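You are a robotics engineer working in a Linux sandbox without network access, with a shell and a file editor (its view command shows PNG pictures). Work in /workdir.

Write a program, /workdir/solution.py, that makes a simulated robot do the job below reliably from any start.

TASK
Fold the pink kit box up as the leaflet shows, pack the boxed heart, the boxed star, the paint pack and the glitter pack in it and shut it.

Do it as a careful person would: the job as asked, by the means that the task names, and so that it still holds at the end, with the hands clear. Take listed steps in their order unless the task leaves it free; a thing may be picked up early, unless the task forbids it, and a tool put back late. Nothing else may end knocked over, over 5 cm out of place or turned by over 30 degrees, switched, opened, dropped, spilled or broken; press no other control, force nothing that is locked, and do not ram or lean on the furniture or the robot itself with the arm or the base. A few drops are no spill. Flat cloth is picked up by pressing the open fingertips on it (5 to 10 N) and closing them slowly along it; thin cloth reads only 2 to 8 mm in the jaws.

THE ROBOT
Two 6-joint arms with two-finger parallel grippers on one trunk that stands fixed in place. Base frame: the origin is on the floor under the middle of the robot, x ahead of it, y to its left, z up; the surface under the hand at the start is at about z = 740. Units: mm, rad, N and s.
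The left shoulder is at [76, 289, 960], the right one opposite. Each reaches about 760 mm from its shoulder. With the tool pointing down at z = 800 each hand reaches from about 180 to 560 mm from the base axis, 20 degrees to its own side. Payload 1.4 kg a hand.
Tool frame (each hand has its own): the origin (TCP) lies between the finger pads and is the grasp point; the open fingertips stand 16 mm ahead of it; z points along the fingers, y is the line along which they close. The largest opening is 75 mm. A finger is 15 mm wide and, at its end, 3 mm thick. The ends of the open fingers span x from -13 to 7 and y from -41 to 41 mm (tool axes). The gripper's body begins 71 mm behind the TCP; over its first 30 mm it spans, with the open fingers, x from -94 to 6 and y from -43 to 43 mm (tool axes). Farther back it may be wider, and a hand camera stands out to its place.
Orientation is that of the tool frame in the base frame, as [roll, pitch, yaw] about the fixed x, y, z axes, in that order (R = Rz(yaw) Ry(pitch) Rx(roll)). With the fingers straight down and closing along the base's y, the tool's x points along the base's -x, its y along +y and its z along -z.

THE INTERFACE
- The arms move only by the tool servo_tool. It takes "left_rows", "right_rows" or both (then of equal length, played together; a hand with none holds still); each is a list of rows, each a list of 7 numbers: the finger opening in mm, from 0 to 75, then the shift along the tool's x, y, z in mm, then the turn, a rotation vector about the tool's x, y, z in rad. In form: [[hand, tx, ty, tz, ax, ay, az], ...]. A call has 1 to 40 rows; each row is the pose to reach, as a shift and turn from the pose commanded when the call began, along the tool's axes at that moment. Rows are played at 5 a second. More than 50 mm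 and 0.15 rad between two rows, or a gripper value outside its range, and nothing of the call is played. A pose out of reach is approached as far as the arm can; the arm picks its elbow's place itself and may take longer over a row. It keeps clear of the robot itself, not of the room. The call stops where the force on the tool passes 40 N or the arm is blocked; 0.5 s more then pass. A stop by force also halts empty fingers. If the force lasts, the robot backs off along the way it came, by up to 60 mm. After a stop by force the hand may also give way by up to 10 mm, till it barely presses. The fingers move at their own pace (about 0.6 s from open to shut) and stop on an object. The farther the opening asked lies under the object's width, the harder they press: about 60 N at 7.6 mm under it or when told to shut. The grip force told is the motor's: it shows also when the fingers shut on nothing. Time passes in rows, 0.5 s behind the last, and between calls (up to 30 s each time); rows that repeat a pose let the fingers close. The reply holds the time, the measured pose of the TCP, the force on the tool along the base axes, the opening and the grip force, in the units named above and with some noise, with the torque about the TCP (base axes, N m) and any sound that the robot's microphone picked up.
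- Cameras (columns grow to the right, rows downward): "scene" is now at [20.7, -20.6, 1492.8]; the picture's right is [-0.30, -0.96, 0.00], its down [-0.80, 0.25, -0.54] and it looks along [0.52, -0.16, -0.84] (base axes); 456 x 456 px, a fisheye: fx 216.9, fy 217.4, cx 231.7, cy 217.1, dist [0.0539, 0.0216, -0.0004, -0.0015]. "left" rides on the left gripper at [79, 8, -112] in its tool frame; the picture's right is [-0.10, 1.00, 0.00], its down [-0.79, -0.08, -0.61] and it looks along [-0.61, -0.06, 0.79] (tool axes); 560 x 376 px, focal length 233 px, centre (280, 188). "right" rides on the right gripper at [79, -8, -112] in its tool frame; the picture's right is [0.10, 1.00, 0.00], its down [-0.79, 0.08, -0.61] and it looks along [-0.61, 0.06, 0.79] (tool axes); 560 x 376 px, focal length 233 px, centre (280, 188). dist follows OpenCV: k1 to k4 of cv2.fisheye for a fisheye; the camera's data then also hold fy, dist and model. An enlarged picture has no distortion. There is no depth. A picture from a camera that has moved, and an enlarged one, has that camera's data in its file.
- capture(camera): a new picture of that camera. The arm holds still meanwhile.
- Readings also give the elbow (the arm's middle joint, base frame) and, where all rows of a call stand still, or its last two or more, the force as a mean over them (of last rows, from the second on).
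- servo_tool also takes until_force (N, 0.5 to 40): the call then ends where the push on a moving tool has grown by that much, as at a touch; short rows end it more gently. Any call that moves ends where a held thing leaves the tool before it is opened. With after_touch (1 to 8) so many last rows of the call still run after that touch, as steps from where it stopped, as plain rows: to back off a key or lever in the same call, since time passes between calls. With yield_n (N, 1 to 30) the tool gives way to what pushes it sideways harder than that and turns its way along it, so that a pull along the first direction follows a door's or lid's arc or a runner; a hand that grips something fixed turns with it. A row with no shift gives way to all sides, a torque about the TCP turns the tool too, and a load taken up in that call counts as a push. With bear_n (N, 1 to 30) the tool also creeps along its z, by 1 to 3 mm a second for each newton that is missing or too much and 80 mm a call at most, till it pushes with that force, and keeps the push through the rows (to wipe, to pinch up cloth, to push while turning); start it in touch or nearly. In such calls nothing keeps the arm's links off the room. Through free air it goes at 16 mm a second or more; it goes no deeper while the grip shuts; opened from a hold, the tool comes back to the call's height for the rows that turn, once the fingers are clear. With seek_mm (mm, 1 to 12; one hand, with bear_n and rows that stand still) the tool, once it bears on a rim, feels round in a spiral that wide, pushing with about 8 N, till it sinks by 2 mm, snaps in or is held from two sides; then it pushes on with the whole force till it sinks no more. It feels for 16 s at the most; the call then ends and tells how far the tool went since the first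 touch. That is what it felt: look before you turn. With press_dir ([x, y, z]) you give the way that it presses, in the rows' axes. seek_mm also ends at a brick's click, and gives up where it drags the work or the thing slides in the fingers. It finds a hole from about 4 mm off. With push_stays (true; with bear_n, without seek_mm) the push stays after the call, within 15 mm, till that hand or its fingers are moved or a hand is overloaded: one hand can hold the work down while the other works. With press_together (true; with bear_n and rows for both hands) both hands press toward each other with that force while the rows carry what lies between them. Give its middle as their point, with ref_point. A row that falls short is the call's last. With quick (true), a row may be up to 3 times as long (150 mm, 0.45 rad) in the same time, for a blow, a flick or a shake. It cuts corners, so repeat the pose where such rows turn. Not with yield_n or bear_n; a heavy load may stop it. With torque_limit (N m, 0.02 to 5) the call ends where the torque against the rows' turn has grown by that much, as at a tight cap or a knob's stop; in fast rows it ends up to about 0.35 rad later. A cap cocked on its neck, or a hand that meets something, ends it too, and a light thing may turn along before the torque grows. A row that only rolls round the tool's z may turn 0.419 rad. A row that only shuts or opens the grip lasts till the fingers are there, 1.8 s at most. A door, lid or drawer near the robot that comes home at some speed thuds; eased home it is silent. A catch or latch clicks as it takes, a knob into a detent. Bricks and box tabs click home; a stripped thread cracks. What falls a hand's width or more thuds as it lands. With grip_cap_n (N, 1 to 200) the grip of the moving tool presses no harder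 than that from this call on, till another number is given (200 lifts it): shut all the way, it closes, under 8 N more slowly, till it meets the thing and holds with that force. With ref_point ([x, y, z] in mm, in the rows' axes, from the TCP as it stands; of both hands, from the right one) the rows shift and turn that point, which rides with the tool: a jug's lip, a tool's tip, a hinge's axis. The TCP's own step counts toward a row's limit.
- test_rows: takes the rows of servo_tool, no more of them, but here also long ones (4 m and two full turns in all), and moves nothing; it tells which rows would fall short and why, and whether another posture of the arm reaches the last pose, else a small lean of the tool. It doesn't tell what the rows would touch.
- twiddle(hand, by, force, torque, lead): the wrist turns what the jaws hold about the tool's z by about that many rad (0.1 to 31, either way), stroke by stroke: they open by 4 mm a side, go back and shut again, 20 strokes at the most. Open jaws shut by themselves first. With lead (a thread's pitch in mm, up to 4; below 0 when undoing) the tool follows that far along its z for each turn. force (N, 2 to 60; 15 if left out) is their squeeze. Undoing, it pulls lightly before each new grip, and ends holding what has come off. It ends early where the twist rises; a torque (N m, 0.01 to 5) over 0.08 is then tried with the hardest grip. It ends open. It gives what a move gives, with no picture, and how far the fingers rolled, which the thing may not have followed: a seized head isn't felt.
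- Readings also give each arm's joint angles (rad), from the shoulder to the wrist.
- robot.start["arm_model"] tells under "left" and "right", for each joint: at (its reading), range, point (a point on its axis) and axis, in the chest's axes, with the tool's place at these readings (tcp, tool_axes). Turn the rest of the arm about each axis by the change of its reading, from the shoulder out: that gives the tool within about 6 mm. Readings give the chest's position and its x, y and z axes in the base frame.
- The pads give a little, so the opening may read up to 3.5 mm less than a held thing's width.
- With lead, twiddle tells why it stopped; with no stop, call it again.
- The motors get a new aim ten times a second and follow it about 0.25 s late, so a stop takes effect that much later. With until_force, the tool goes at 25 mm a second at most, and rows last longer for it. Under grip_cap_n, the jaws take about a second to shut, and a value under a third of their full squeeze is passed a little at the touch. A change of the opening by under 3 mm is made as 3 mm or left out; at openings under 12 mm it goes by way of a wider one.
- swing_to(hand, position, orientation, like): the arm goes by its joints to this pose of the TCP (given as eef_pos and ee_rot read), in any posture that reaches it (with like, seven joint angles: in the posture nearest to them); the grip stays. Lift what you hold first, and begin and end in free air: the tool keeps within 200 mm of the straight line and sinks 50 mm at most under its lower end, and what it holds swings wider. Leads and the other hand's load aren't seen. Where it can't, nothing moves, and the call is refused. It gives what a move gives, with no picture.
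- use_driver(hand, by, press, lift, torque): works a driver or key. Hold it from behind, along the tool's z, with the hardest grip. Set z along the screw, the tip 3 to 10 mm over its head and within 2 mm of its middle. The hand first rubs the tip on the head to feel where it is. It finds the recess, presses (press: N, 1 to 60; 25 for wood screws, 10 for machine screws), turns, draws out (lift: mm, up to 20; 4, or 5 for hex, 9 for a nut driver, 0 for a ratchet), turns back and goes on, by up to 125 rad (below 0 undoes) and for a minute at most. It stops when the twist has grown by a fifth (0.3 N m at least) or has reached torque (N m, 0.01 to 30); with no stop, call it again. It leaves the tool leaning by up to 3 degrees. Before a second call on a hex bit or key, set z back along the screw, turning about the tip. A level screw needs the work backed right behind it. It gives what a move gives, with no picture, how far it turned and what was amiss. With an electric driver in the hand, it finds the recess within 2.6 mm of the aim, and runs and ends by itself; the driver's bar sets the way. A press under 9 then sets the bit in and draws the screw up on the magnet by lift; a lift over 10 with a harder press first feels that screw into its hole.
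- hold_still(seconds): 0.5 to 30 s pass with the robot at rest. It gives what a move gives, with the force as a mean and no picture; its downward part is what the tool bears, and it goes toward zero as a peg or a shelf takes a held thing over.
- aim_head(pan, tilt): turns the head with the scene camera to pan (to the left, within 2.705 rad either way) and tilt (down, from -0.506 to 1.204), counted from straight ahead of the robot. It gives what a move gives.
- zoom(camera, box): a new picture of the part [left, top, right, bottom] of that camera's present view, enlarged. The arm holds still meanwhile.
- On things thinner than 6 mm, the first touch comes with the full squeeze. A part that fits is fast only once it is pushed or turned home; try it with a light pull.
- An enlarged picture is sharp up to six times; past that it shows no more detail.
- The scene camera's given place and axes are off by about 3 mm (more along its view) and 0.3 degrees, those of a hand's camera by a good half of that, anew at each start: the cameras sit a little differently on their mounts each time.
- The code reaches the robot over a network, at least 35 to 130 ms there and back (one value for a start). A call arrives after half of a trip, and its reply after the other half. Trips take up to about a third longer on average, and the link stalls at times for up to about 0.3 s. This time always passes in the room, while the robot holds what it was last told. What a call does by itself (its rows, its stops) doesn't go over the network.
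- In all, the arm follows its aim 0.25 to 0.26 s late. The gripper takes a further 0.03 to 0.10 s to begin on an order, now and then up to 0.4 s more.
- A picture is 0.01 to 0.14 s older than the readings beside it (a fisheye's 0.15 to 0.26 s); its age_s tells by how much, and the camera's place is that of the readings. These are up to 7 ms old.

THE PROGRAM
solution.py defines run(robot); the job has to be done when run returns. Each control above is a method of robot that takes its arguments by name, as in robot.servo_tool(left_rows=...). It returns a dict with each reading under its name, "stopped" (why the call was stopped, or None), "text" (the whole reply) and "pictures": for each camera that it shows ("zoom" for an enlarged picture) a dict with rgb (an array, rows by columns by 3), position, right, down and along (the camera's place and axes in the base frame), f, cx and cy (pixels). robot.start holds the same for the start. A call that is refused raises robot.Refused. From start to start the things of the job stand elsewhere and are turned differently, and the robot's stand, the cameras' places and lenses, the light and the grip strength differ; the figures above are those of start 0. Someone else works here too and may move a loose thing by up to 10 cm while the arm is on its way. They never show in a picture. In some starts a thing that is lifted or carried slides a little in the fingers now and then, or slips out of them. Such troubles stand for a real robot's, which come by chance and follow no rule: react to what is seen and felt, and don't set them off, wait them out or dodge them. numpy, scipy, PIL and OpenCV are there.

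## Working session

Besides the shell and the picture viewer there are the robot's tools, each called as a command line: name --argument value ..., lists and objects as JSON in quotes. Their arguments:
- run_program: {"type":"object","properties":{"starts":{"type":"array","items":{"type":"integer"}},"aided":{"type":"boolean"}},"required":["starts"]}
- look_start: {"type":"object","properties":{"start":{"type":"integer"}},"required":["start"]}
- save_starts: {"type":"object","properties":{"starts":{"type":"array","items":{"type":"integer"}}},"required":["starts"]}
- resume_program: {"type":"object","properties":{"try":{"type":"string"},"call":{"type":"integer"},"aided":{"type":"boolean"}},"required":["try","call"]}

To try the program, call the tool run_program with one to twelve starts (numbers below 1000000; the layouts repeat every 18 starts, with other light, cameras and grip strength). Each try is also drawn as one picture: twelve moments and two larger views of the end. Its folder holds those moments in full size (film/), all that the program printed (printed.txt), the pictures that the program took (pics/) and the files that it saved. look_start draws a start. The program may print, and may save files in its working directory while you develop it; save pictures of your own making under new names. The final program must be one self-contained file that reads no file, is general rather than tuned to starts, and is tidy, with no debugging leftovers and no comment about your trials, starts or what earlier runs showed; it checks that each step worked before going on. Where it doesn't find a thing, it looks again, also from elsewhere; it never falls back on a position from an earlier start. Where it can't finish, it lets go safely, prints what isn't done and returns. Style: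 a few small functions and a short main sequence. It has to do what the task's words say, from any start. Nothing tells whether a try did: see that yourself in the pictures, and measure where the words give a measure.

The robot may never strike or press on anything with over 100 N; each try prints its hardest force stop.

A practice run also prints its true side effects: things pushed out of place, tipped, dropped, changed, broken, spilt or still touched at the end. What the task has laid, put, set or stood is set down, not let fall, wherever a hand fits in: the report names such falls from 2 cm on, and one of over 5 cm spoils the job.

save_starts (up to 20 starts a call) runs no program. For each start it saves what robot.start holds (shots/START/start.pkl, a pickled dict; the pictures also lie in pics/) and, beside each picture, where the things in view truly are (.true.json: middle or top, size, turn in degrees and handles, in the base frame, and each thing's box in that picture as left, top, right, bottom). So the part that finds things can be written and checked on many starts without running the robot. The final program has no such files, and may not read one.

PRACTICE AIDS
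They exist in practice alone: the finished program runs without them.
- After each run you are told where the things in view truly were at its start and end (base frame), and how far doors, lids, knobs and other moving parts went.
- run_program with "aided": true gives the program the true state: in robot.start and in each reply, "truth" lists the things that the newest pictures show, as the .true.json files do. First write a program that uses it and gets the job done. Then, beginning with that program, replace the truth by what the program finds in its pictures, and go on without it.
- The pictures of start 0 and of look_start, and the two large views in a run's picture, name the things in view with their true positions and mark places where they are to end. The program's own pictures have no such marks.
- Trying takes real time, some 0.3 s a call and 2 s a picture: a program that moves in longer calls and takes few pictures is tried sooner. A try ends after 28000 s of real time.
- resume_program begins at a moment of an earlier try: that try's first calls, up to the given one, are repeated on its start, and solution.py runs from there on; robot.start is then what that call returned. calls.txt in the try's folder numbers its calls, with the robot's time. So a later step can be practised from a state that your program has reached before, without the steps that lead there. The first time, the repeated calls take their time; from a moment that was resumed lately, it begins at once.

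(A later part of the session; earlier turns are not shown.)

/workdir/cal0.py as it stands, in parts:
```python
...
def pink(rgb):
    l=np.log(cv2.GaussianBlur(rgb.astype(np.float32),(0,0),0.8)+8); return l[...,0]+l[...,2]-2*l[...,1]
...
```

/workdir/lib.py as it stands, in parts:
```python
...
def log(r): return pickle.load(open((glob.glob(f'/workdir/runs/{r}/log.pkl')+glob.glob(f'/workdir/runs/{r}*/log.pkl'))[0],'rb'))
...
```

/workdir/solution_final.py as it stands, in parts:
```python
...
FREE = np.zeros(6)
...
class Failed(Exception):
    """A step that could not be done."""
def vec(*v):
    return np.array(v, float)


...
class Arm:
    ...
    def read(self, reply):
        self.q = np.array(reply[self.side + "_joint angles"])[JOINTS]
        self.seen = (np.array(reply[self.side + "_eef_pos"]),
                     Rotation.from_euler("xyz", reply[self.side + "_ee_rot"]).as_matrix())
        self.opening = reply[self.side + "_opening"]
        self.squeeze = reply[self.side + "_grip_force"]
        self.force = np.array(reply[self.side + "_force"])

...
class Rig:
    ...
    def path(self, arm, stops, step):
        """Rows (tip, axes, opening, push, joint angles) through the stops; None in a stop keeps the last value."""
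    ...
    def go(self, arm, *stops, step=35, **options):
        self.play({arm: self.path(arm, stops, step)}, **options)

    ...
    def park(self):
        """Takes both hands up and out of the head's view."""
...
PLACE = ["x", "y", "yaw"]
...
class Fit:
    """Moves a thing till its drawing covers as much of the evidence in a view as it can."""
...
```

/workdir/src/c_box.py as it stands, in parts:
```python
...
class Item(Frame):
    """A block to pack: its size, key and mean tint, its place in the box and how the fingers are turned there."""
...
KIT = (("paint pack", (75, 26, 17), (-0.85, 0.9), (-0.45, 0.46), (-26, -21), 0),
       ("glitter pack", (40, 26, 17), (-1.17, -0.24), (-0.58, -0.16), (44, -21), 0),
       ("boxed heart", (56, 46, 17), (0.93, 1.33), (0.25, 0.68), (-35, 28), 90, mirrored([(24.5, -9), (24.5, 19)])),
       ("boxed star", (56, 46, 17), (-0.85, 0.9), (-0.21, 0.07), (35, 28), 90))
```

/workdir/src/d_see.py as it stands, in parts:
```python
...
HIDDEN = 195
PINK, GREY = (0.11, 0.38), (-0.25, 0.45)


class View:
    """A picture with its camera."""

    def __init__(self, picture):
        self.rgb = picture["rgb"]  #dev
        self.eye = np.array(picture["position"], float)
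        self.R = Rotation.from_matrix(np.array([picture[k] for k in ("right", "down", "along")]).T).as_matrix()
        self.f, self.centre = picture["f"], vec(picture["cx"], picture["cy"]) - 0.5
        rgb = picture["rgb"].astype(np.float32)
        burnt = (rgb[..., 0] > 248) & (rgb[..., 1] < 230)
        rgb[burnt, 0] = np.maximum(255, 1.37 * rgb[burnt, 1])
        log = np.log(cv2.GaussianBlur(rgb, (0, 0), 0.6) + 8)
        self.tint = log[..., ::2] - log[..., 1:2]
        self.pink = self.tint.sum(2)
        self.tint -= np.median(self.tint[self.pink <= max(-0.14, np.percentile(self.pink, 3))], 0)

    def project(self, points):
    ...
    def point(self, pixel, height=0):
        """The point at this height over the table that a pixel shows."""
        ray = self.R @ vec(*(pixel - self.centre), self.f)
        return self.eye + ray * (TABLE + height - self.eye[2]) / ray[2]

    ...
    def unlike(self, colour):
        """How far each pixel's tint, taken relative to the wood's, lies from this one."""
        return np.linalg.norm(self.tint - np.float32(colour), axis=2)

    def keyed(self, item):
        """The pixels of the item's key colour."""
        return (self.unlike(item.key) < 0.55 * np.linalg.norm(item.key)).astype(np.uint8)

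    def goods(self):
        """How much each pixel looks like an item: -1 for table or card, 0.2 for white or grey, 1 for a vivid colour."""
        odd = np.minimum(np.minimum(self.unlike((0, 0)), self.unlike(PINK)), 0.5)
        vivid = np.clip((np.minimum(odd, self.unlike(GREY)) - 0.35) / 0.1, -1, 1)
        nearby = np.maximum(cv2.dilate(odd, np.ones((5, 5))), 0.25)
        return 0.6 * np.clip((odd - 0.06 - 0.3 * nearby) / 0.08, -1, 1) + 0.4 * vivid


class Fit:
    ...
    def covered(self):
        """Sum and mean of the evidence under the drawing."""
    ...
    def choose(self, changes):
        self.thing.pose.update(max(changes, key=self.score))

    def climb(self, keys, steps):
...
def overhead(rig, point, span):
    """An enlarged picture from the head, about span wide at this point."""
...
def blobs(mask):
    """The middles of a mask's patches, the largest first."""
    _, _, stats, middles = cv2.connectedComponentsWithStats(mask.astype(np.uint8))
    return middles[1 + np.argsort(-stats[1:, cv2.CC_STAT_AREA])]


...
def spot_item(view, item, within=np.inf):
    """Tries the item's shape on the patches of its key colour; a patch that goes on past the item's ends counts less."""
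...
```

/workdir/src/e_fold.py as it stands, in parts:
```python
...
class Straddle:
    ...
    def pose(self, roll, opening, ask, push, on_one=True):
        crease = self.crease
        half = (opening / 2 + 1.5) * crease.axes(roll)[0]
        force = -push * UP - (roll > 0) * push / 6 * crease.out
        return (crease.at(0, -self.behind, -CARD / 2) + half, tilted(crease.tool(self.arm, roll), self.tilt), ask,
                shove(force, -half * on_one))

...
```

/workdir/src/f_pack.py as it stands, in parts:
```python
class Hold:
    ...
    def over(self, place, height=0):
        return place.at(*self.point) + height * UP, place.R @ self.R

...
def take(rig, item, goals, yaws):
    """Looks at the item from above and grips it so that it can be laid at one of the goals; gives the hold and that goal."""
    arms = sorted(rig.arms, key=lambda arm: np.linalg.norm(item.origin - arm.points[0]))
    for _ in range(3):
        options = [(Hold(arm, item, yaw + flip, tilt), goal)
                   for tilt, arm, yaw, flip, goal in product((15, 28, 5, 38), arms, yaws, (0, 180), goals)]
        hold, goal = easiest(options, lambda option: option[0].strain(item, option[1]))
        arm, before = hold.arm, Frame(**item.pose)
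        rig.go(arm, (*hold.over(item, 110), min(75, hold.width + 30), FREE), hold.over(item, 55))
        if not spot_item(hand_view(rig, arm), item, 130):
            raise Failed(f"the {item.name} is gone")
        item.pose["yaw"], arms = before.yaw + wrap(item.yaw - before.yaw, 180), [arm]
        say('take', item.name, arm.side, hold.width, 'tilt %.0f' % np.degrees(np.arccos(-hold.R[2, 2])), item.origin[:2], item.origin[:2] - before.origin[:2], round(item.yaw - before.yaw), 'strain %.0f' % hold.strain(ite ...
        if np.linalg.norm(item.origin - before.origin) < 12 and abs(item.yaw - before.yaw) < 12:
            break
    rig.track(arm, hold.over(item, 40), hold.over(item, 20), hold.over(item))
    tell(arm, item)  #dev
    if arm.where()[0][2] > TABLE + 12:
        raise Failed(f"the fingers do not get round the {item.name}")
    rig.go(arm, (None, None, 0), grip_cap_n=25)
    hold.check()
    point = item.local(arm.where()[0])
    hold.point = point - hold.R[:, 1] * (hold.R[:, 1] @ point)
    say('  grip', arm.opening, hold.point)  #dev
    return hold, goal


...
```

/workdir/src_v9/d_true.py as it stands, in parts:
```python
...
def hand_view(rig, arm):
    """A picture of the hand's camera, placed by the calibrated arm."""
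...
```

```bash
cd /workdir && cat > t60.py <<'EOF'
from lib import *
from PIL import Image
def load(run,n):
    d=json.load(open(f'runs/{run}/pics/{n}.json')); d['rgb']=np.array(Image.open(f'runs/{run}/pics/{n}.png').convert('RGB')); return d
for n in ('116_left','131_left','140_left','150_left','159_left'):
    d=load('065_start1028',n); v=View(d)
    it=Item(*KIT[3]); it.pose.update(x=634,y=302)
    rgb=d['rgb'].astype(np.float32)
    log_=np.log(cv2.GaussianBlur(rgb,(0,0),0.6)+8); t=log_[...,::2]-log_[...,1:2]
    print(n,'ref',np.round((t-v.tint)[0,0]*100), 'share pink<=-.14',(v.pink<=-0.14).mean(), 'p3',np.percentile(v.pink,3))
    print(' keyed',v.keyed(it).sum(),[np.round(v.point(p,17)) for p in blobs(cv2.dilate(v.keyed(it), np.ones((3, 3))))[:5]])
    print(' spot',spot_item(v,it,130),it.pose)
EOF
python3 t60.py; cat runs/065_start1028/calls.txt | sed -n 110,135p | cut -c1-220; ls runs/065_start1028
```

```text
116_left ref [ 20. -44.] share pink<=-.14 0.7198043313069908 p3 -0.3035029
 keyed 1627 [array([579., 250., 757.])]
 spot True {'x': np.float64(580.2193884191776), 'y': np.float64(243.72845661680037), 'yaw': -28}
131_left ref [ 13. -30.] share pink<=-.14 0.7058605623100304 p3 -0.3072742
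 keyed 1436 [array([631., 309., 757.])]
 spot False {'x': 634, 'y': 302, 'yaw': 0}
140_left ref [ 13. -30.] share pink<=-.14 0.7010543313069909 p3 -0.30657697
 keyed 1475 [array([631., 309., 757.])]
 spot False {'x': 634, 'y': 302, 'yaw': 0}
150_left ref [ 12. -30.] share pink<=-.14 0.7067391717325228 p3 -0.30832148
 keyed 1438 [array([631., 309., 757.])]
 spot False {'x': 634, 'y': 302, 'yaw': 0}
159_left ref [ 13. -31.] share pink<=-.14 0.7102203647416413 p3 -0.3089154
 keyed 1394 [array([633., 309., 757.])]
 spot False {'x': 634, 'y': 302, 'yaw': 0}
110 167.9 s servo_tool
111 167.9 s zoom
112 169.4 s zoom
113 170.0 s zoom
114 175.2 s servo_tool
115 175.2 s capture
116 177.1 s servo_tool
117 178.4 s servo_tool
118 182.0 s servo_tool
119 182.1 s zoom
120 183.4 s zoom
121 184.0 s zoom
122 189.0 s servo_tool
123 189.1 s capture
124 190.8 s servo_tool
125 192.2 s servo_tool
126 196.0 s servo_tool
127 196.0 s zoom
128 197.2 s zoom
129 197.7 s zoom
130 202.8 s servo_tool
131 202.9 s capture
132 204.8 s servo_tool
133 206.2 s servo_tool
134 209.8 s servo_tool
135 209.8 s zoom
calls.txt
film
film.png
pics
printed.txt
solution.py
```

View /workdir/runs/065_start1028/pics/131_left.png

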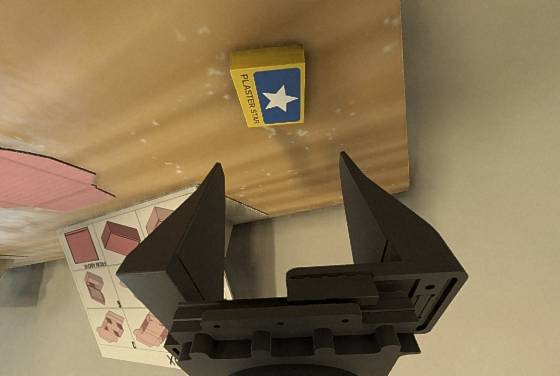

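```bash
cd /workdir && cat > t61.py <<'EOF'
from lib import *
from PIL import Image
def load(run,n):
    d=json.load(open(f'runs/{run}/pics/{n}.json')); d['rgb']=np.array(Image.open(f'runs/{run}/pics/{n}.png').convert('RGB')); return d
def raw(d):
    rgb=d['rgb'].astype(np.float32)
    burnt = (rgb[..., 0] > 248) & (rgb[..., 1] < 230)
    rgb[burnt, 0] = np.maximum(255, 1.37 * rgb[burnt, 1])
    l=np.log(cv2.GaussianBlur(rgb,(0,0),0.6)+8); return l[...,::2]-l[...,1:2]
def tryit(view,item):
    fit = Fit(item, view, view.goods())
    tints = [Fit(item, view, view.tint[..., k].copy()) for k in (0, 1)]
    x,y,_=view.point(blobs(cv2.dilate(view.keyed(item), np.ones((3, 3))))[0],17)
    trials=[]
    for yaw in range(0, 360 if item.label else 180, 30):
        item.pose.update(x=x, y=y, yaw=yaw)
        trials.append(fit.climb(PLACE, (4, 2, 1, 0.5, 0.25)))
    fit.choose(trials)
    m=np.array([t.covered()[1] for t in tints])
    return {k:round(float(v),1) for k,v in item.pose.items()}, 'mean %.2f %.2f'%tuple(m), 'miss %.2f of %.2f'%(np.linalg.norm(m-item.mean),0.17+0.45*np.linalg.norm(item.mean)), 'cov %.2f'%fit.covered()[1]
if __name__=='__main__':
  for n in ('116_left','131_left','140_left','159_left'):
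    d=load('065_start1028',n); v=View(d); it=Item(*KIT[3])
    print(n,*tryit(v,it))
    t=raw(d); print('   wood',t[60:120,100:200].reshape(-1,2).mean(0)*100,t[60:120,330:390].reshape(-1,2).mean(0)*100,'wall',t[100:200,450:550].reshape(-1,2).mean(0)*100,'gripper',t[250:280,150:200].reshape(-1,2).mean(0)*100)
    v.tint=t-np.median(t[60:120,100:200].reshape(-1,2),0)
    print('   with wood ref',*tryit(v,it))
EOF
python3 t61.py; ls runs | tail -50 | tr '\n' ' '; ls runs/065_start1028/pics/*_left.png | wc -l
```

```text
116_left {'x': 580.2, 'y': 243.7, 'yaw': -28.0} mean -0.19 -0.00 miss 0.07 of 0.27 cov 0.61
   wood [ 21.2 -45.4] [ 24.6 -51. ] wall [ 13.4 -33.6] gripper [ 11.5 -25.6]
   with wood ref {'x': 580.3, 'y': 243.7, 'yaw': -28.0} mean -0.20 0.01 miss 0.06 of 0.27 cov 0.62
131_left {'x': 609.9, 'y': 320.1, 'yaw': 59.0} mean 0.06 -0.27 miss 0.43 of 0.27 cov 0.45
   wood [ 21.9 -47. ] [ 24.6 -51. ] wall [  8.5 -25. ] gripper [ 11.2 -26.8]
   with wood ref {'x': 634.3, 'y': 302.4, 'yaw': 154.0} mean -0.17 -0.03 miss 0.11 of 0.27 cov 0.62
140_left {'x': 611.2, 'y': 319.4, 'yaw': 59.0} mean 0.05 -0.26 miss 0.42 of 0.27 cov 0.45
   wood [ 21.9 -46.8] [ 24.6 -50.6] wall [  8.5 -24.9] gripper [ 11.  -26.2]
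   with wood ref {'x': 633.7, 'y': 302.4, 'yaw': -27.0} mean -0.17 -0.03 miss 0.11 of 0.27 cov 0.60
159_left {'x': 610.5, 'y': 321.5, 'yaw': 58.0} mean 0.06 -0.27 miss 0.43 of 0.27 cov 0.44
   wood [ 21.8 -46.6] [ 24.8 -51.2] wall [  8.6 -25.2] gripper [ 11.4 -26.9]
   with wood ref {'x': 635.4, 'y': 302.5, 'yaw': -27.0} mean -0.17 -0.04 miss 0.11 of 0.27 cov 0.63
052_start46 052_start47 052_start50 053_start15 054_start15 055_start15 056_start15 057_start15 058_start1000 058_start1001 058_start1002 058_start1003 058_start1004 058_start1005 058_start1006 058_start1007 058_start1008 058_start1009 058_start1010 058_start1011 059_start1012 059_start1013 059_start1014 059_start1015 059_start1016 059_start1017 059_start1018 059_start1019 059_start1020 059_start1021 059_start1022 059_start1023 060_start1008 060_start1019 061_start1019 062_start15 063_start15 064_start15 065_start1024 065_start1025 065_start1026 065_start1027 065_start1028 065_start1029 065_start1030 065_start1031 065_start1032 065_start1033 065_start1034 065_start1037 14
```

```bash
cd /workdir && cat src/d_true.py && cat src/dev.py | head -120
```

```text
def blank_outline(box):
    """Points along the flat blank's free edges, and their outward normals."""
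    points, normals = [], []
    for line in BLANK:
        for a, b in zip(np.array(line), np.array(line[1:])):
            n, d = int(np.linalg.norm(b - a) // 6), unit(b - a)
            for k, s in product(range(n), (1, -1)):
                x, y = a + (b - a) * (k + 0.5) / n
                points.append(box.at(s * x, y, CARD))
                normals.append(box.R @ vec(-s * d[1], d[0], 0))
    return np.array(points), np.array(normals)


def edge_offsets(view, u, n, reach):
    """How far along each normal the picture turns from pink to wood, and whether it does."""
    s = np.arange(-reach - 2, reach + 2.01, 0.5)
    q = u[:, None] + s[None, :, None] * n[:, None]
    v = map_coordinates(cv2.GaussianBlur(view.pink, (0, 0), 0.55), [q[..., 1], q[..., 0]], order=1, cval=np.nan)
    s, rows = s[4:-4], np.arange(len(u))
    step = np.nan_to_num(np.where((v[:, :-8] > 0.15) & (v[:, 8:] < -0.1), v[:, :-8] - v[:, 8:], 0))
    slope = np.nan_to_num(v[:, 2:-6] - v[:, 6:-2]) * (step > 0)
    k = np.argmax(slope * (1 - 0.3 * np.abs(s) / reach), 1)
    w = np.maximum(slope - 0.5 * slope[rows, k][:, None], 0) * (np.abs(s - s[k][:, None]) <= 2)
    return (w * s).sum(1) / (w.sum(1) + 1e-9), step[rows, k] > 0.35


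def locate_camera(view, box):
    """Moves the view's camera till the flat blank's outline fits; gives the fit's information matrix."""
    points, normals = blank_outline(box)
    eye0, R0 = view.eye, view.R
    prior = np.diag([1 / 10 ** 2] * 3 + [1 / 60 ** 2] * 3)
    for reach in (35, 30, 25, 18, 12, 8, 5, 4, 3, 3):
        u = view.project(points)
        t = view.project(points + np.cross(UP, normals)) - u
        n = np.c_[t[:, 1], -t[:, 0]] / (np.linalg.norm(t, axis=1)[:, None] + 1e-9)
        n *= np.sign(np.sum(n * (view.project(points + normals) - u), 1))[:, None]
        d, good = edge_offsets(view, u, n, reach)
        if good.sum() < 30:
            return None
        moves = [np.broadcast_to(e, points.shape) for e in np.eye(3)]
        moves += [np.cross(e * 1e-3, points - view.eye) for e in np.eye(3)]
        J = np.array([np.sum((view.project(points - m) - u) * n, 1) for m in moves]).T[good]
        d, x, sofar = d[good], np.zeros(6), np.r_[view.eye - eye0, 1e3 * rotvec(view.R @ R0.T)]
        for _ in range(10):
            w = 1 / ((reach / 5) ** 2 + (d - J @ x) ** 2)
            info = J.T @ (J * w[:, None]) + prior
            x = np.linalg.solve(info, J.T @ (w * d) - prior @ sofar)
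        view.eye, view.R = view.eye + x[:3], turn(x[3:] * 1e-3) @ view.R
    return info if np.median(np.abs(d - J @ x)) < 0.5 else None


def hand_view(rig, arm):
    """A picture of the hand's camera, placed by the calibrated arm."""
    view = View(rig.robot.capture(camera=arm.side)["pictures"][arm.side])
    p0, R0 = arm.seen
    view.mount, view.q = (R0.T @ (view.eye - p0), R0.T @ view.R), arm.q
    view.eye, view.R = camera_pose(arm, view)
    rig.robot.log[-1][2]['cam'] = (view.eye, view.R)  #dev
    return view


def camera_pose(arm, view):
    p, R = arm.bent(view.q)[:2]
    return p + R @ (view.mount[0] + arm.errors[9:]), R @ view.mount[1]


def fit_errors(arm, fits):
    """Joint offsets, base shift and camera shift that explain where the hand's camera was; gives each view's misfit."""
    spread = np.r_[np.radians([0.5, 1, 1, 2, 2, 4]), 8, 8, 8, 1.7, 1.7, 1.7]

    def misses():
        out = []
        for view, info in fits:
            eye, R = camera_pose(arm, view)
            noise = np.linalg.inv(info) + np.diag([0.7 ** 2] * 3 + [3.0 ** 2] * 3)
            out.append(np.linalg.solve(np.linalg.cholesky(noise), np.r_[view.eye - eye, 1e3 * rotvec(view.R @ R.T)]))
        return np.concatenate(out + [arm.errors / spread])

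    for _ in range(3):
        r, base, J = misses(), arm.errors, []
        for e in np.diag(spread * 0.01):
            arm.errors = base + e
            J.append((misses() - r) / 0.01)
        arm.errors = base - spread * np.linalg.lstsq(np.array(J).T, r, rcond=None)[0]
    p, R = arm.bent(arm.q_told)[:2]
    arm.aim = p + R @ TIP, R
    return np.sqrt(np.mean(misses()[:-12].reshape(-1, 6) ** 2, 1))


def viewpoints(arm, box):
    """Varied poses from which the hand's camera sees the flat blank."""
    x, y, _ = box.local(vec(380, 50 * arm.sign, TABLE))
    target = box.at(np.clip(x, -130, 130), np.clip(y, -90, 160), 0)
    for yaw, lean, toward, height in ((20, 10, 180, 150), (-20, 25, 90, 110), (45, 35, 45, 100), (90, 20, 130, 110),
                                      (130, 30, 90, 90), (60, 0, 0, 80), (0, 25, -20, 110)):
        R = attitude(-arm.sign * yaw, lean, -arm.sign * toward)
        sight, eye = R @ unit([-0.3, 0, 0.95]), R @ vec(77, 0, -128)
        yield target - sight * (height + eye[2]) / -sight[2] - eye, R, 0


def calibrate(rig, arm, box):
    """Learns the arm's errors from pictures of the flat blank; tells whether they agree."""
    arm.errors, fits, misfit = np.zeros(12), [], []
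    for pose in viewpoints(arm, box):
        if arm.strain([pose]) < 30:
            rig.go(arm, pose)
            view = hand_view(rig, arm)
            info = locate_camera(view, box)
            if info is not None:
                fits.append((view, info))
                misfit = fit_errors(arm, fits)
    while len(fits) > 4 and max(misfit) > 2.5:
        del fits[np.argmax(misfit)]
        misfit = fit_errors(arm, fits)
    say(arm.side, np.round(misfit, 1), np.degrees(arm.errors[:6]).round(1), arm.errors[6:].round(1))  #dev
    return len(fits) >= 4 and max(misfit) <= 2.5


# ---------------------------------------------------------------- dev only
import pickle, base64, traceback, zlib, time
np.set_printoptions(precision=1, suppress=True, linewidth=170)
QUIET=False
class Rec:
    def __init__(s,robot,n0=0):
        s.r=robot; s.start=robot.start; s.Refused=robot.Refused; s.log=[('start',{},robot.start)]; s.n=n0; s.truth={}; s.cps={}; s.fresh=set(); s.lines=[]; s.note(robot.start)
    def note(s,r):
        if r.get('truth'): s.fresh={t['name'].replace('pink kit box ','') for t in r['truth']}
        for t in r.get('truth') or []: s.truth[t['name'].replace('pink kit box ','')]=t
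    def __getattr__(s,n):
        f=getattr(s.r,n)
        def call(**k):
            r=f(**k); s.n+=1; s.log.append((n,k,r)); s.note(r); r['n']=s.n
            if n=='servo_tool':
                x=[l for l in r['text'].split('\n') if not l.startswith(('left_','right_','chest','head','time')) and 'joints allow' not in l and 'stops so far' not in l]
                if x: say('  !',' | '.join(x)[:200])
            return r
        return call
    def save(s):
        pickle.dump(s.log,open('log.pkl','wb')); pickle.dump(s.cps,open('cps.pkl','wb')); open('dev.txt','w').write('\n'.join(s.lines)+'\n')
REC=None
def say(*a):
    if REC is None: return print(*a)
    REC.lines.append('[%d] '%REC.n+' '.join(str(x) for x in a))
NAMES={'front wall':'front wall','wall top':'wall top','inner wall':'inner wall','back wall':'back wall','lid':'lid','flap':'lid flap'}
for _s,_n in((1,'right'),(-1,'left')):
    NAMES.update({('side',_s):_n+' side',('front ear',_s):_n+' front ear',('back ear',_s):_n+' back ear',('wing',_s):_n+' lid wing'})
SHORT={'left side':'LS','right side':'RS','left front ear':'LF','right front ear':'RF','left back ear':'LB','right back ear':'RB','front wall':'FW','wall top':'WT','inner wall':'IW','back wall':'BW','lid':'LID','left lid wing':'LW','right lid wing':'RW','lid flap':'FL'}
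def report(rig,box,parts,fit):
    T=rig.robot.truth; t=T.get('pink kit box'); p=box.pose; rig.robot.log[-1][2]['fit']=dict(p)
    say('look %s q%.2f'%(vec(p['x'],p['y'],p['yaw']),fit.covered()[1]),'err %s'%vec(p['x']-t['centre'][0],p['y']-t['centre'][1],wrap(p['yaw']-t['yaw'])) if t else '',
        *['%s %.0f/%s'%(SHORT[NAMES[k]],p[k],'%.0f'%T[NAMES[k]]['now'] if NAMES[k] in rig.robot.fresh else '?') for k in parts])
def snap(rig,box,label='',span=440,cam=None):
    if QUIET: return
    overhead(rig,box.at(0,20,20),span); T=rig.robot.truth; seen=rig.robot.fresh
    if 'pink kit box' in T:
        t=T['pink kit box']
        say('%s: box %s %.0f t%.0f |'%(label,vec(*t['centre']).astype(int),t['yaw'],t['tilt']),*['%s%s%.0f'%(v,'=' if k in seen else '~',T[k]['now']) for k,v in SHORT.items() if k in T and abs(T[k]['now'])>1])
    if cam: rig.robot.capture(camera=cam)
def tell(arm,box,label=''):
    say('  ',label,arm.side[0],'aim',box.local(arm.aim[0]),'is',box.local(arm.where()[0]),'F',arm.force@box.R,'o',arm.opening)
def plain(o,memo):
    if id(o) in memo: return memo[id(o)]
    if type(o).__name__ in('Arm','Frame','View','Box','Item'):
        memo[id(o)]=r={'__c':type(o).__name__}
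        r.update({k:plain(v,memo) if type(o).__name__!='View' or k not in('rgb','light','tint','pink') else np.zeros((456,0)) for k,v in o.__dict__.items()}); return r
    if isinstance(o,dict): return {k:plain(v,memo) for k,v in o.items()}
    if isinstance(o,(list,tuple)): return type(o)(plain(v,memo) for v in o)
    return o
def unplain(o,memo):
    if id(o) in memo: return memo[id(o)]
    if isinstance(o,dict) and '__c' in o:
        memo[id(o)]=r=object.__new__(globals()[o['__c']]); r.__dict__.update({k:unplain(v,memo) for k,v in o.items() if k!='__c'}); return r
    if isinstance(o,dict): return {k:unplain(v,memo) for k,v in o.items()}
    if isinstance(o,(list,tuple)): return type(o)(unplain(v,memo) for v in o)
    return o
def checkpoint(rig,name):
    d={k:v for k,v in rig.__dict__.items() if k!='robot'}
    rig.robot.cps[name]=(rig.robot.n,rig.robot.truth.copy(),pickle.dumps(plain(d,{}))); say('== cp',name,'t=%.0f'%(time.time()-T0))
def run(robot):
    global REC,T0
    T0=time.time()
    if RESUME:
        n,truth,d=pickle.loads(base64.b64decode(RESUME)); REC=robot=Rec(robot,n); robot.truth={**truth,**robot.truth}
        rig=object.__new__(Rig); rig.__dict__.update(unplain(pickle.loads(d),{})); rig.robot=robot
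    else:
        REC=robot=Rec(robot); rig=Rig(robot)
    try: experiment(rig); say('DONE')
    except Exception as e:
        say('\n'.join(l[:150] for l in traceback.format_exc().split('\n') if l.startswith('  File') or not l.startswith(' '))[-600:]); print('ERROR',repr(e)[:150])
    finally:
        say('t=%.0f'%(time.time()-T0)); robot.save()
```

```bash
cd /workdir && cat t40.py && python3 t40.py 065; cat > t62.py <<'EOF'
from t61 import *
d=load('065_start1028','131_left'); v=View(d)
for p in ((410,190),(402,5),(270,217)): print(p,v.point(vec(*p)))
import os
print(sorted(os.listdir('shots'),key=int))
print([ (t['name'],t.get('centre'),t.get('size')) for t in json.load(open(glob.glob('shots/0/pics/*scene.true.json')[0]))['things']][:30])
EOF
python3 t62.py
```

```text
"""t40.py run -> v/packed.png, v/end.png: last look before shutting, and the last look"""
import sys,glob,os
from PIL import Image,ImageDraw
ds=sorted(glob.glob(f'runs/{sys.argv[1]}_start*'))
px=390
for name in ('packed','end'):
    W=Image.new('RGB',(4*px,3*px*2//3))
    for i,d in enumerate(ds):
        fs=sorted(glob.glob(d+'/pics/*_zoom.png'),key=lambda f:int(os.path.basename(f).split('_')[0]))
        ns=[int(os.path.basename(f).split('_')[0]) for f in fs]
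        k=len(fs)-1
        if name=='packed':
            while ns[k]-ns[k-1]<25: k-=1
            k-=1
        im=Image.open(fs[k]); w,h=im.size
        im=im.crop((int(w*.08),int(h*.22),int(w*.92),int(h*.78))).resize((px,px*2//3),Image.LANCZOS)
        ImageDraw.Draw(im).text((3,3),d.split('start')[1]+' '+str(ns[k]),fill='yellow')
        W.paste(im,(i%4*px,i//4*(px*2//3)))
    W.save(f'v/{name}.png')
(410, 190) [930.8 373.2 740. ]
(402, 5) [629.4 389.8 740. ]
(270, 217) [915.  116.1 740. ]
['0', '1', '2', '3', '4', '5', '6', '7', '8', '9', '10', '11', '12', '13', '14', '15', '16', '17', '100', '101', '102', '103', '104', '105', '106', '107', '108', '109', '110', '111', '112', '113', '114', '115', '116', '117', '118', '119', '120', '121', '122', '123', '124', '125', '126', '127', '128', '129', '130', '131', '132', '133', '134', '135', '136', '137', '138', '139']
[('pink kit box', [411.0, 4.0, 741.0], [173.0, 123.0, 3.0]), ('boxed heart', [322.0, 235.0, 748.0], [56.0, 46.0, 17.0]), ('pink kit box inside', None, [146.0, 86.0]), ('boxed star', [510.0, 234.0, 748.0], [56.0, 46.0, 17.0]), ('paint pack', [509.0, -190.0, 748.0], [75.0, 26.0, 17.0]), ('glitter pack', [289.0, -423.0, 748.0], [40.0, 26.0, 17.0]), ('pink kit box back wall', [331.0, 31.0, 741.0], None), ('pink kit box right back ear', [368.0, 134.0, 741.0], None), ('pink kit box lid', [257.0, 58.0, 741.0], None), ('pink kit box right lid wing', [287.0, 151.0, 741.0], None), ('pink kit box right side', [447.0, 107.0, 741.0], None), ('pink kit box left back ear', [296.0, -72.0, 741.0], None), ('pink kit box lid flap', [187.0, 82.0, 741.0], None), ('pink kit box left side', [375.0, -99.0, 741.0], None), ('pink kit box left lid wing', [222.0, -35.0, 741.0], None), ('pink kit box left front ear', [457.0, -128.0, 741.0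], None)]Traceback (most recent call last):
  File "/workdir/t40.py", line 13, in <module>
    while ns[k]-ns[k-1]<25: k-=1
                ~~^^^^^
IndexError: list index out of range
```

```bash
cd /workdir && sed -i 's/while ns\[k\]-ns\[k-1\]<25: k-=1/while k>1 and ns[k]-ns[k-1]<25: k-=1/' t40.py && python3 t40.py 065; nproc; cat > t63.py <<'EOF'
from t61 import *
import os,sys
from multiprocessing import Pool
cv2.setNumThreads(1)
def one(f):
    run=f.split('/')[1]; n=os.path.basename(f)[:-4]
    d=load(run,n); v=View(d); t=raw(d)
    res={}
    def ref(sl):
        p=v.pink[sl]; return np.median(t[sl][p<=max(-0.14,np.percentile(p,3))],0)
    refs={'all':ref(np.s_[:,:]),'top':ref(np.s_[:150]),'mid':ref(np.s_[:150,140:420])}
    v.tint=t-refs['mid']
    best=None
    for k in range(4):
        it=Item(*KIT[k]); m=v.keyed(it).copy(); m[170:]=0; m[:, :200]=0; m[:,360:]=0
        if m.sum()<40: continue
        keyed=v.keyed; v.keyed=lambda item: m
        r=tryit(v,it); v.keyed=keyed
        s=float(r[2].split()[1])-float(r[3].split()[1])
        if best is None or s<best[0]: best=(s,k,m)
    if best is None: return f,None
    _,k,m=best
    v.keyed=lambda item: m
    for name,r in refs.items():
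        v.tint=t-r; it=Item(*KIT[k]); o=tryit(v,it)
        res[name]=(o[0],float(o[2].split()[1])/float(o[2].split()[3]),float(o[3].split()[1]),r)
    return f,(k,res)
if __name__=='__main__':
    fs=[]
    for d in sorted(glob.glob('runs/05[89]_*')+glob.glob('runs/065_*')):
        g=sorted(glob.glob(d+'/pics/*_left.png')+glob.glob(d+'/pics/*_right.png'),key=lambda f:int(os.path.basename(f).split('_')[0]))
        fs+=[f for f in g if int(os.path.basename(f).split('_')[0])>47]
    print(len(fs))
    out=Pool(4).map(one,fs)
    pickle.dump(out,open('t63.pkl','wb'))
EOF
time python3 t63.py
```

```text
2
269
real	6m0.384s
user	9m59.895s
sys	0m13.795s
```

View /workdir/v/packed.png

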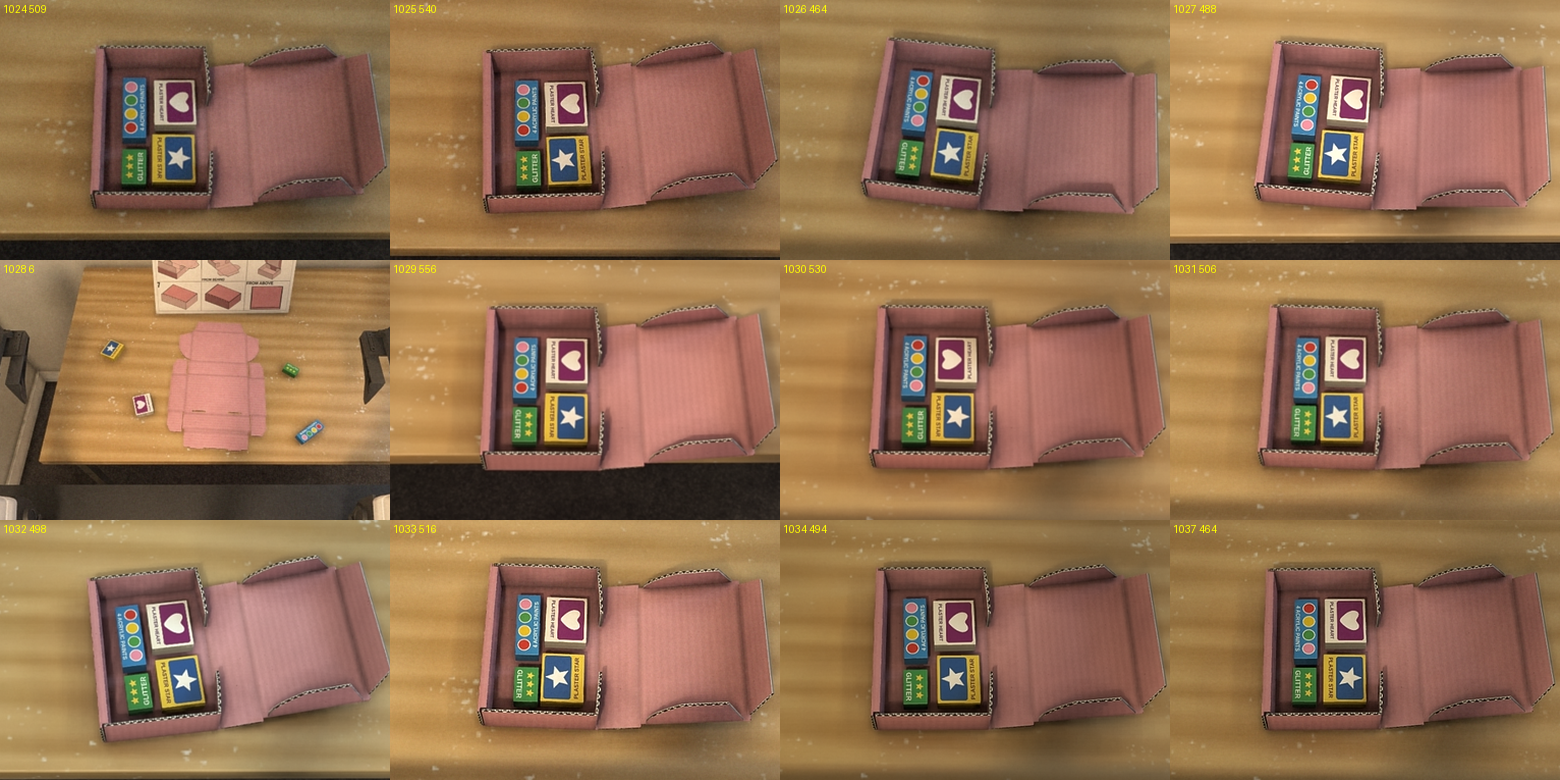

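View /workdir/v/end.png

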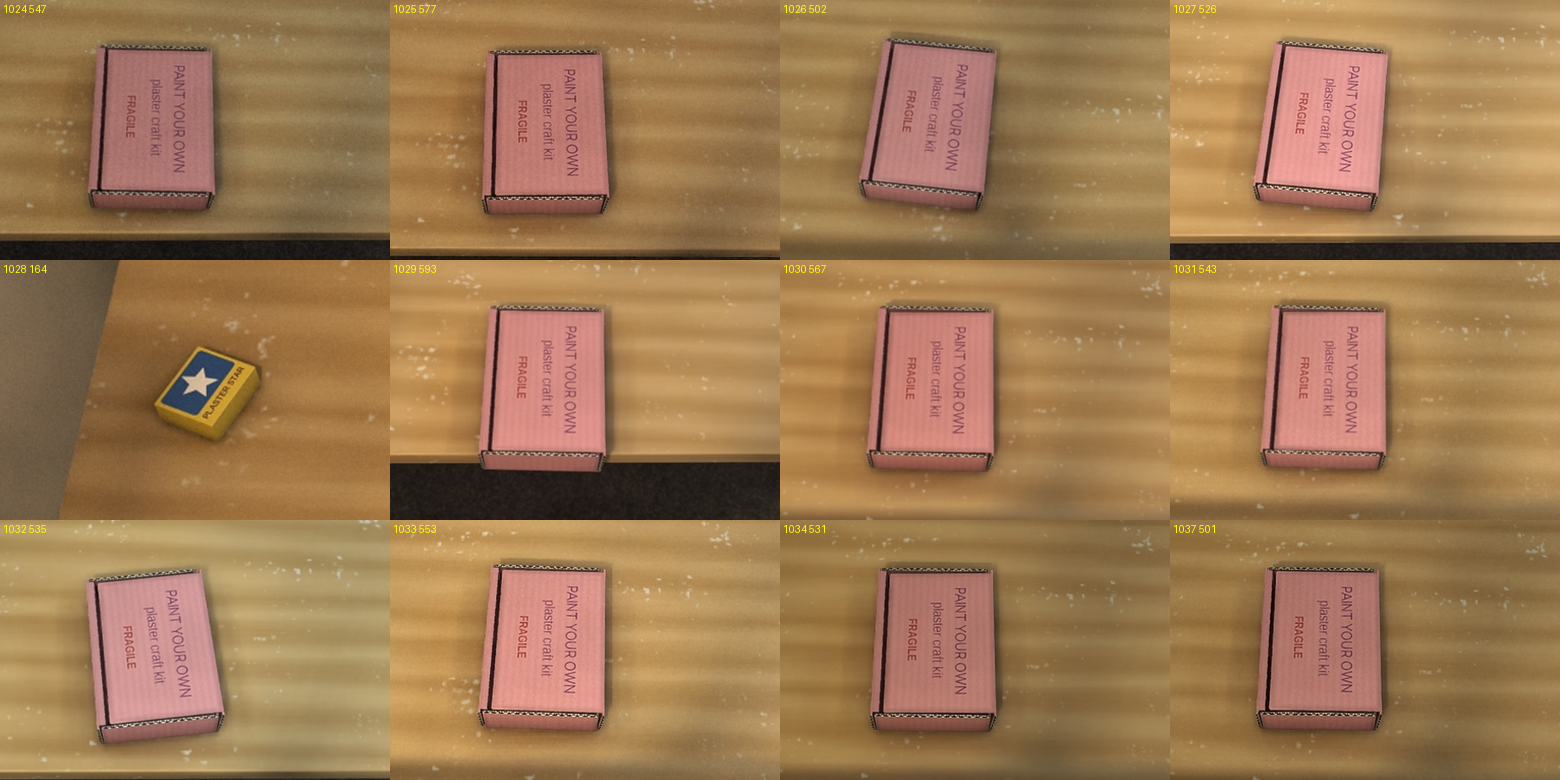

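```bash
cd /workdir && cat > t64.py <<'EOF'
import pickle,numpy as np
out=pickle.load(open('t63.pkl','rb'))
print(len(out),sum(o is None for f,o in out))
for name in ('all','top','mid'):
    for k in range(4):
        m=np.array([o[1][name][1:3] for f,o in out if o and o[0]==k])
        print(name,k,len(m),'miss share med %.2f p95 %.2f max %.2f | cov min %.2f med %.2f'%(np.median(m[:,0]),np.percentile(m[:,0],95),m[:,0].max(),m[:,1].min(),np.median(m[:,1])))
for f,o in out:
    if not o: print(f,None); continue
    a,b,c=[o[1][n] for n in ('all','top','mid')]
    d=lambda a,b: (np.hypot(a[0]['x']-b[0]['x'],a[0]['y']-b[0]['y']),abs((a[0]['yaw']-b[0]['yaw']+90)%180-90))
    if max(a[1],b[1],c[1])>0.7 or d(a,b)[0]>2.5 or d(a,b)[1]>5 or d(c,b)[0]>2.5 or d(c,b)[1]>5:
        print(f[5:],o[0],'miss %.2f %.2f %.2f'%(a[1],b[1],c[1]),'all-top %.1f %.0f'%d(a,b),'top-mid %.1f %.0f'%d(b,c),*[np.round(x[3],2) for x in (a,b,c)])
EOF
python3 t64.py
```

```text
269 0
all 0 65 miss share med 0.13 p95 0.28 max 0.43 | cov min 0.40 med 0.61
all 1 74 miss share med 0.14 p95 0.26 max 0.43 | cov min 0.74 med 0.89
all 2 59 miss share med 0.30 p95 0.48 max 0.52 | cov min 0.28 med 0.40
all 3 71 miss share med 0.22 p95 1.09 max 1.59 | cov min 0.35 med 0.59
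top 0 65 miss share med 0.13 p95 0.30 max 0.43 | cov min 0.40 med 0.61
top 1 74 miss share med 0.14 p95 0.28 max 0.43 | cov min 0.74 med 0.88
top 2 59 miss share med 0.30 p95 0.48 max 0.52 | cov min 0.29 med 0.41
top 3 71 miss share med 0.22 p95 0.48 max 0.59 | cov min 0.35 med 0.60
mid 0 65 miss share med 0.13 p95 0.28 max 0.41 | cov min 0.41 med 0.60
mid 1 74 miss share med 0.12 p95 0.26 max 0.41 | cov min 0.74 med 0.88
mid 2 59 miss share med 0.30 p95 0.48 max 0.52 | cov min 0.30 med 0.40
mid 3 71 miss share med 0.19 p95 0.39 max 0.56 | cov min 0.35 med 0.60
065_start1028/pics/131_left.png 3 miss 1.59 0.48 0.26 all-top 30.4 87 top-mid 0.5 1 [ 0.13 -0.3 ] [ 0.21 -0.45] [ 0.23 -0.5 ]
065_start1028/pics/140_left.png 3 miss 1.59 0.48 0.26 all-top 28.5 85 top-mid 0.0 0 [ 0.13 -0.3 ] [ 0.21 -0.45] [ 0.23 -0.5 ]
065_start1028/pics/150_left.png 3 miss 1.59 0.48 0.26 all-top 28.7 84 top-mid 0.2 0 [ 0.12 -0.3 ] [ 0.21 -0.45] [ 0.23 -0.5 ]
065_start1028/pics/159_left.png 3 miss 1.59 0.48 0.26 all-top 31.0 84 top-mid 0.3 0 [ 0.13 -0.31] [ 0.21 -0.45] [ 0.23 -0.5 ]
```

```bash
cd /workdir && cat ed.py && python3 - <<'EOF'
import re
def sub(f,a,b):
    s=open(f).read(); assert s.count(a)==1,(f,a,s.count(a)); open(f,'w').write(s.replace(a,b))
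sub('src/d_see.py','''PINK, GREY = (0.11, 0.38), (-0.25, 0.45)
''','''PINK, GREY = (0.11, 0.38), (-0.25, 0.45)
BEFORE_FINGERS = np.s_[:150, 140:420]
''')
sub('src/d_see.py','''    """A picture with its camera."""

    def __init__(self, picture):''','''    """A picture with its camera. Tints are taken relative to the wood in the part that shows the table."""

    def __init__(self, picture, table=np.s_[:]):''')
sub('src/d_see.py','''        self.tint -= np.median(self.tint[self.pink <= max(-0.14, np.percentile(self.pink, 3))], 0)
''','''        wood = self.pink[table] <= max(-0.14, np.percentile(self.pink[table], 3))
        self.tint -= np.median(self.tint[table][wood], 0)
''')
sub('src/d_see.py','''How far each pixel's tint, taken relative to the wood's, lies from this one.''','''How far each pixel's tint lies from this one.''')
sub('src/d_true.py','''["pictures"][arm.side])''','''["pictures"][arm.side], BEFORE_FINGERS)''')
sub('src/f_pack.py','''        rig.go(arm, (*hold.over(item, 110), min(75, hold.width + 30), FREE), hold.over(item, 55))
        if not spot_item(hand_view(rig, arm), item, 130):
            raise Failed(f"the {item.name} is gone")
''','''        approach = (*hold.over(item, 110), min(75, hold.width + 30), FREE), hold.over(item, 55)
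        rig.go(arm, *approach)
        if not spot_item(hand_view(rig, arm), item, 130):
            rig.park()
            if not spot_item(overhead(rig, item.origin, 300), item, 25):
                raise Failed(f"the {item.name} is gone")
            rig.go(arm, *approach)
''')
EOF
cat runs/05[89]_*/printed.txt runs/065_*/printed.txt | sed -E 's/[0-9]+/N/g' | cut -c1-150 | sort | uniq -c | sort -rn; cat src/e_fold.py | grep -n "def " ; cat final.py
```

```text
def sub(f,a,b,n=1):
    f='/workdir/src/'+f if '/' not in f else f
    s=open(f).read(); assert a in s,(f,a); open(f,'w').write(s.replace(a,b) if n==0 else s.replace(a,b,n))
def span(f,a,b,new):
    f='/workdir/src/'+f
    s=open(f).read(); i=s.index(a); j=s.index(b,i) if b else len(s); open(f,'w').write(s[:i]+new+s[j:])
     34 The box is folded, packed and shut.
      6 Trouble while locking the front wall: the ears are in the inner wall's way.
      6 Trouble while folding the side: a move was stopped: stopped in row N (right hand): the force on the tool passed its limit at N N (the readings are fro
      4 Trouble while moving the boxed star aside: the boxed star is gone.
      4 Trouble while folding the side: a move was stopped: stopped in row N (left hand): the force on the tool passed its limit at N N (the readings are from
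      2 Trouble while moving the paint pack aside: the item is not in the fingers.
      2 Trouble while folding the front ear: a move was stopped: stopped in row N (right hand): the force on the tool passed its limit at N N (the readings ar
      1 Trouble while shutting the box: the lid has sprung open again.
      1 Trouble while packing the paint pack: the fingers do not get round the paint pack.
      1 Trouble while packing the boxed star: the item is not in the fingers.
      1 Trouble while packing the boxed star: the fingers do not get round the boxed star.
      1 Trouble while packing the boxed heart: the item is not in the fingers.
      1 Trouble while packing the boxed heart: something is in the item's way.
      1 Trouble while moving the boxed star aside: the item is not in the fingers.
      1 Trouble while moving the boxed heart aside: the item is not in the fingers.
      1 Trouble while making room: moving the boxed star aside did not work.
      1 Not done: shutting the box.
      1 Not done: making room, folding the sides, folding the ears, locking the front wall, folding the lid, packing the kit, shutting the box.
6:    def __init__(self, box, x, y, way, length, height=CARD / 2):
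10:    def axes(self, angle):
15:    def at(self, angle, radius, under=0.0):
19:    def force(self, angle, size):
22:    def tool(self, arm, lean):
30:    def __init__(self, arm, crease, tilt, start):
34:    def pose(self, roll, opening, ask, push, on_one=True):
41:    def reach(self, angle, radius, under=0.0):
46:    def rolled(self, angle, push):
58:def easiest(options, strain):
68:def creases(box, panel):
78:def bite(rig, hand, press):
93:def pry(rig, box, panel, upto=0, hold=0, press=24, squeeze=13):
123:def centred(box):
128:def underway(box, goal):
138:def sliding(rig, box, goal, grips):
140:    def way(arm, point, R):
152:def drag(rig, box):
164:def carry(rig, box):
179:def press_on(rig, arm, point, R, force, opening=0):
187:def pin(rig, arm, point, force):
192:def fold_ear(rig, box, ear):
194:    def along(angle):
197:    def swung(angle, opening, height=29, out=0):
217:def tip_up(rig, box, wall):
219:    def tipped(angle):
234:def raise_front(rig, box):
244:def catch_front(rig, box):
252:def rolling(arm, box, angle, slack):
265:def roll_front(rig, box):
298:def flatten_top(rig, box):
"""final.py -> solution.py without the dev lines"""
import glob
s=''.join(l for f in sorted(glob.glob('src/?_*.py')) for l in open(f) if not l.rstrip().endswith('#dev'))
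compile(s,'solution.py','exec'); open('solution.py','w').write(s); open('solution_final.py','w').write(s); print(s.count('\n'),'lines')
```

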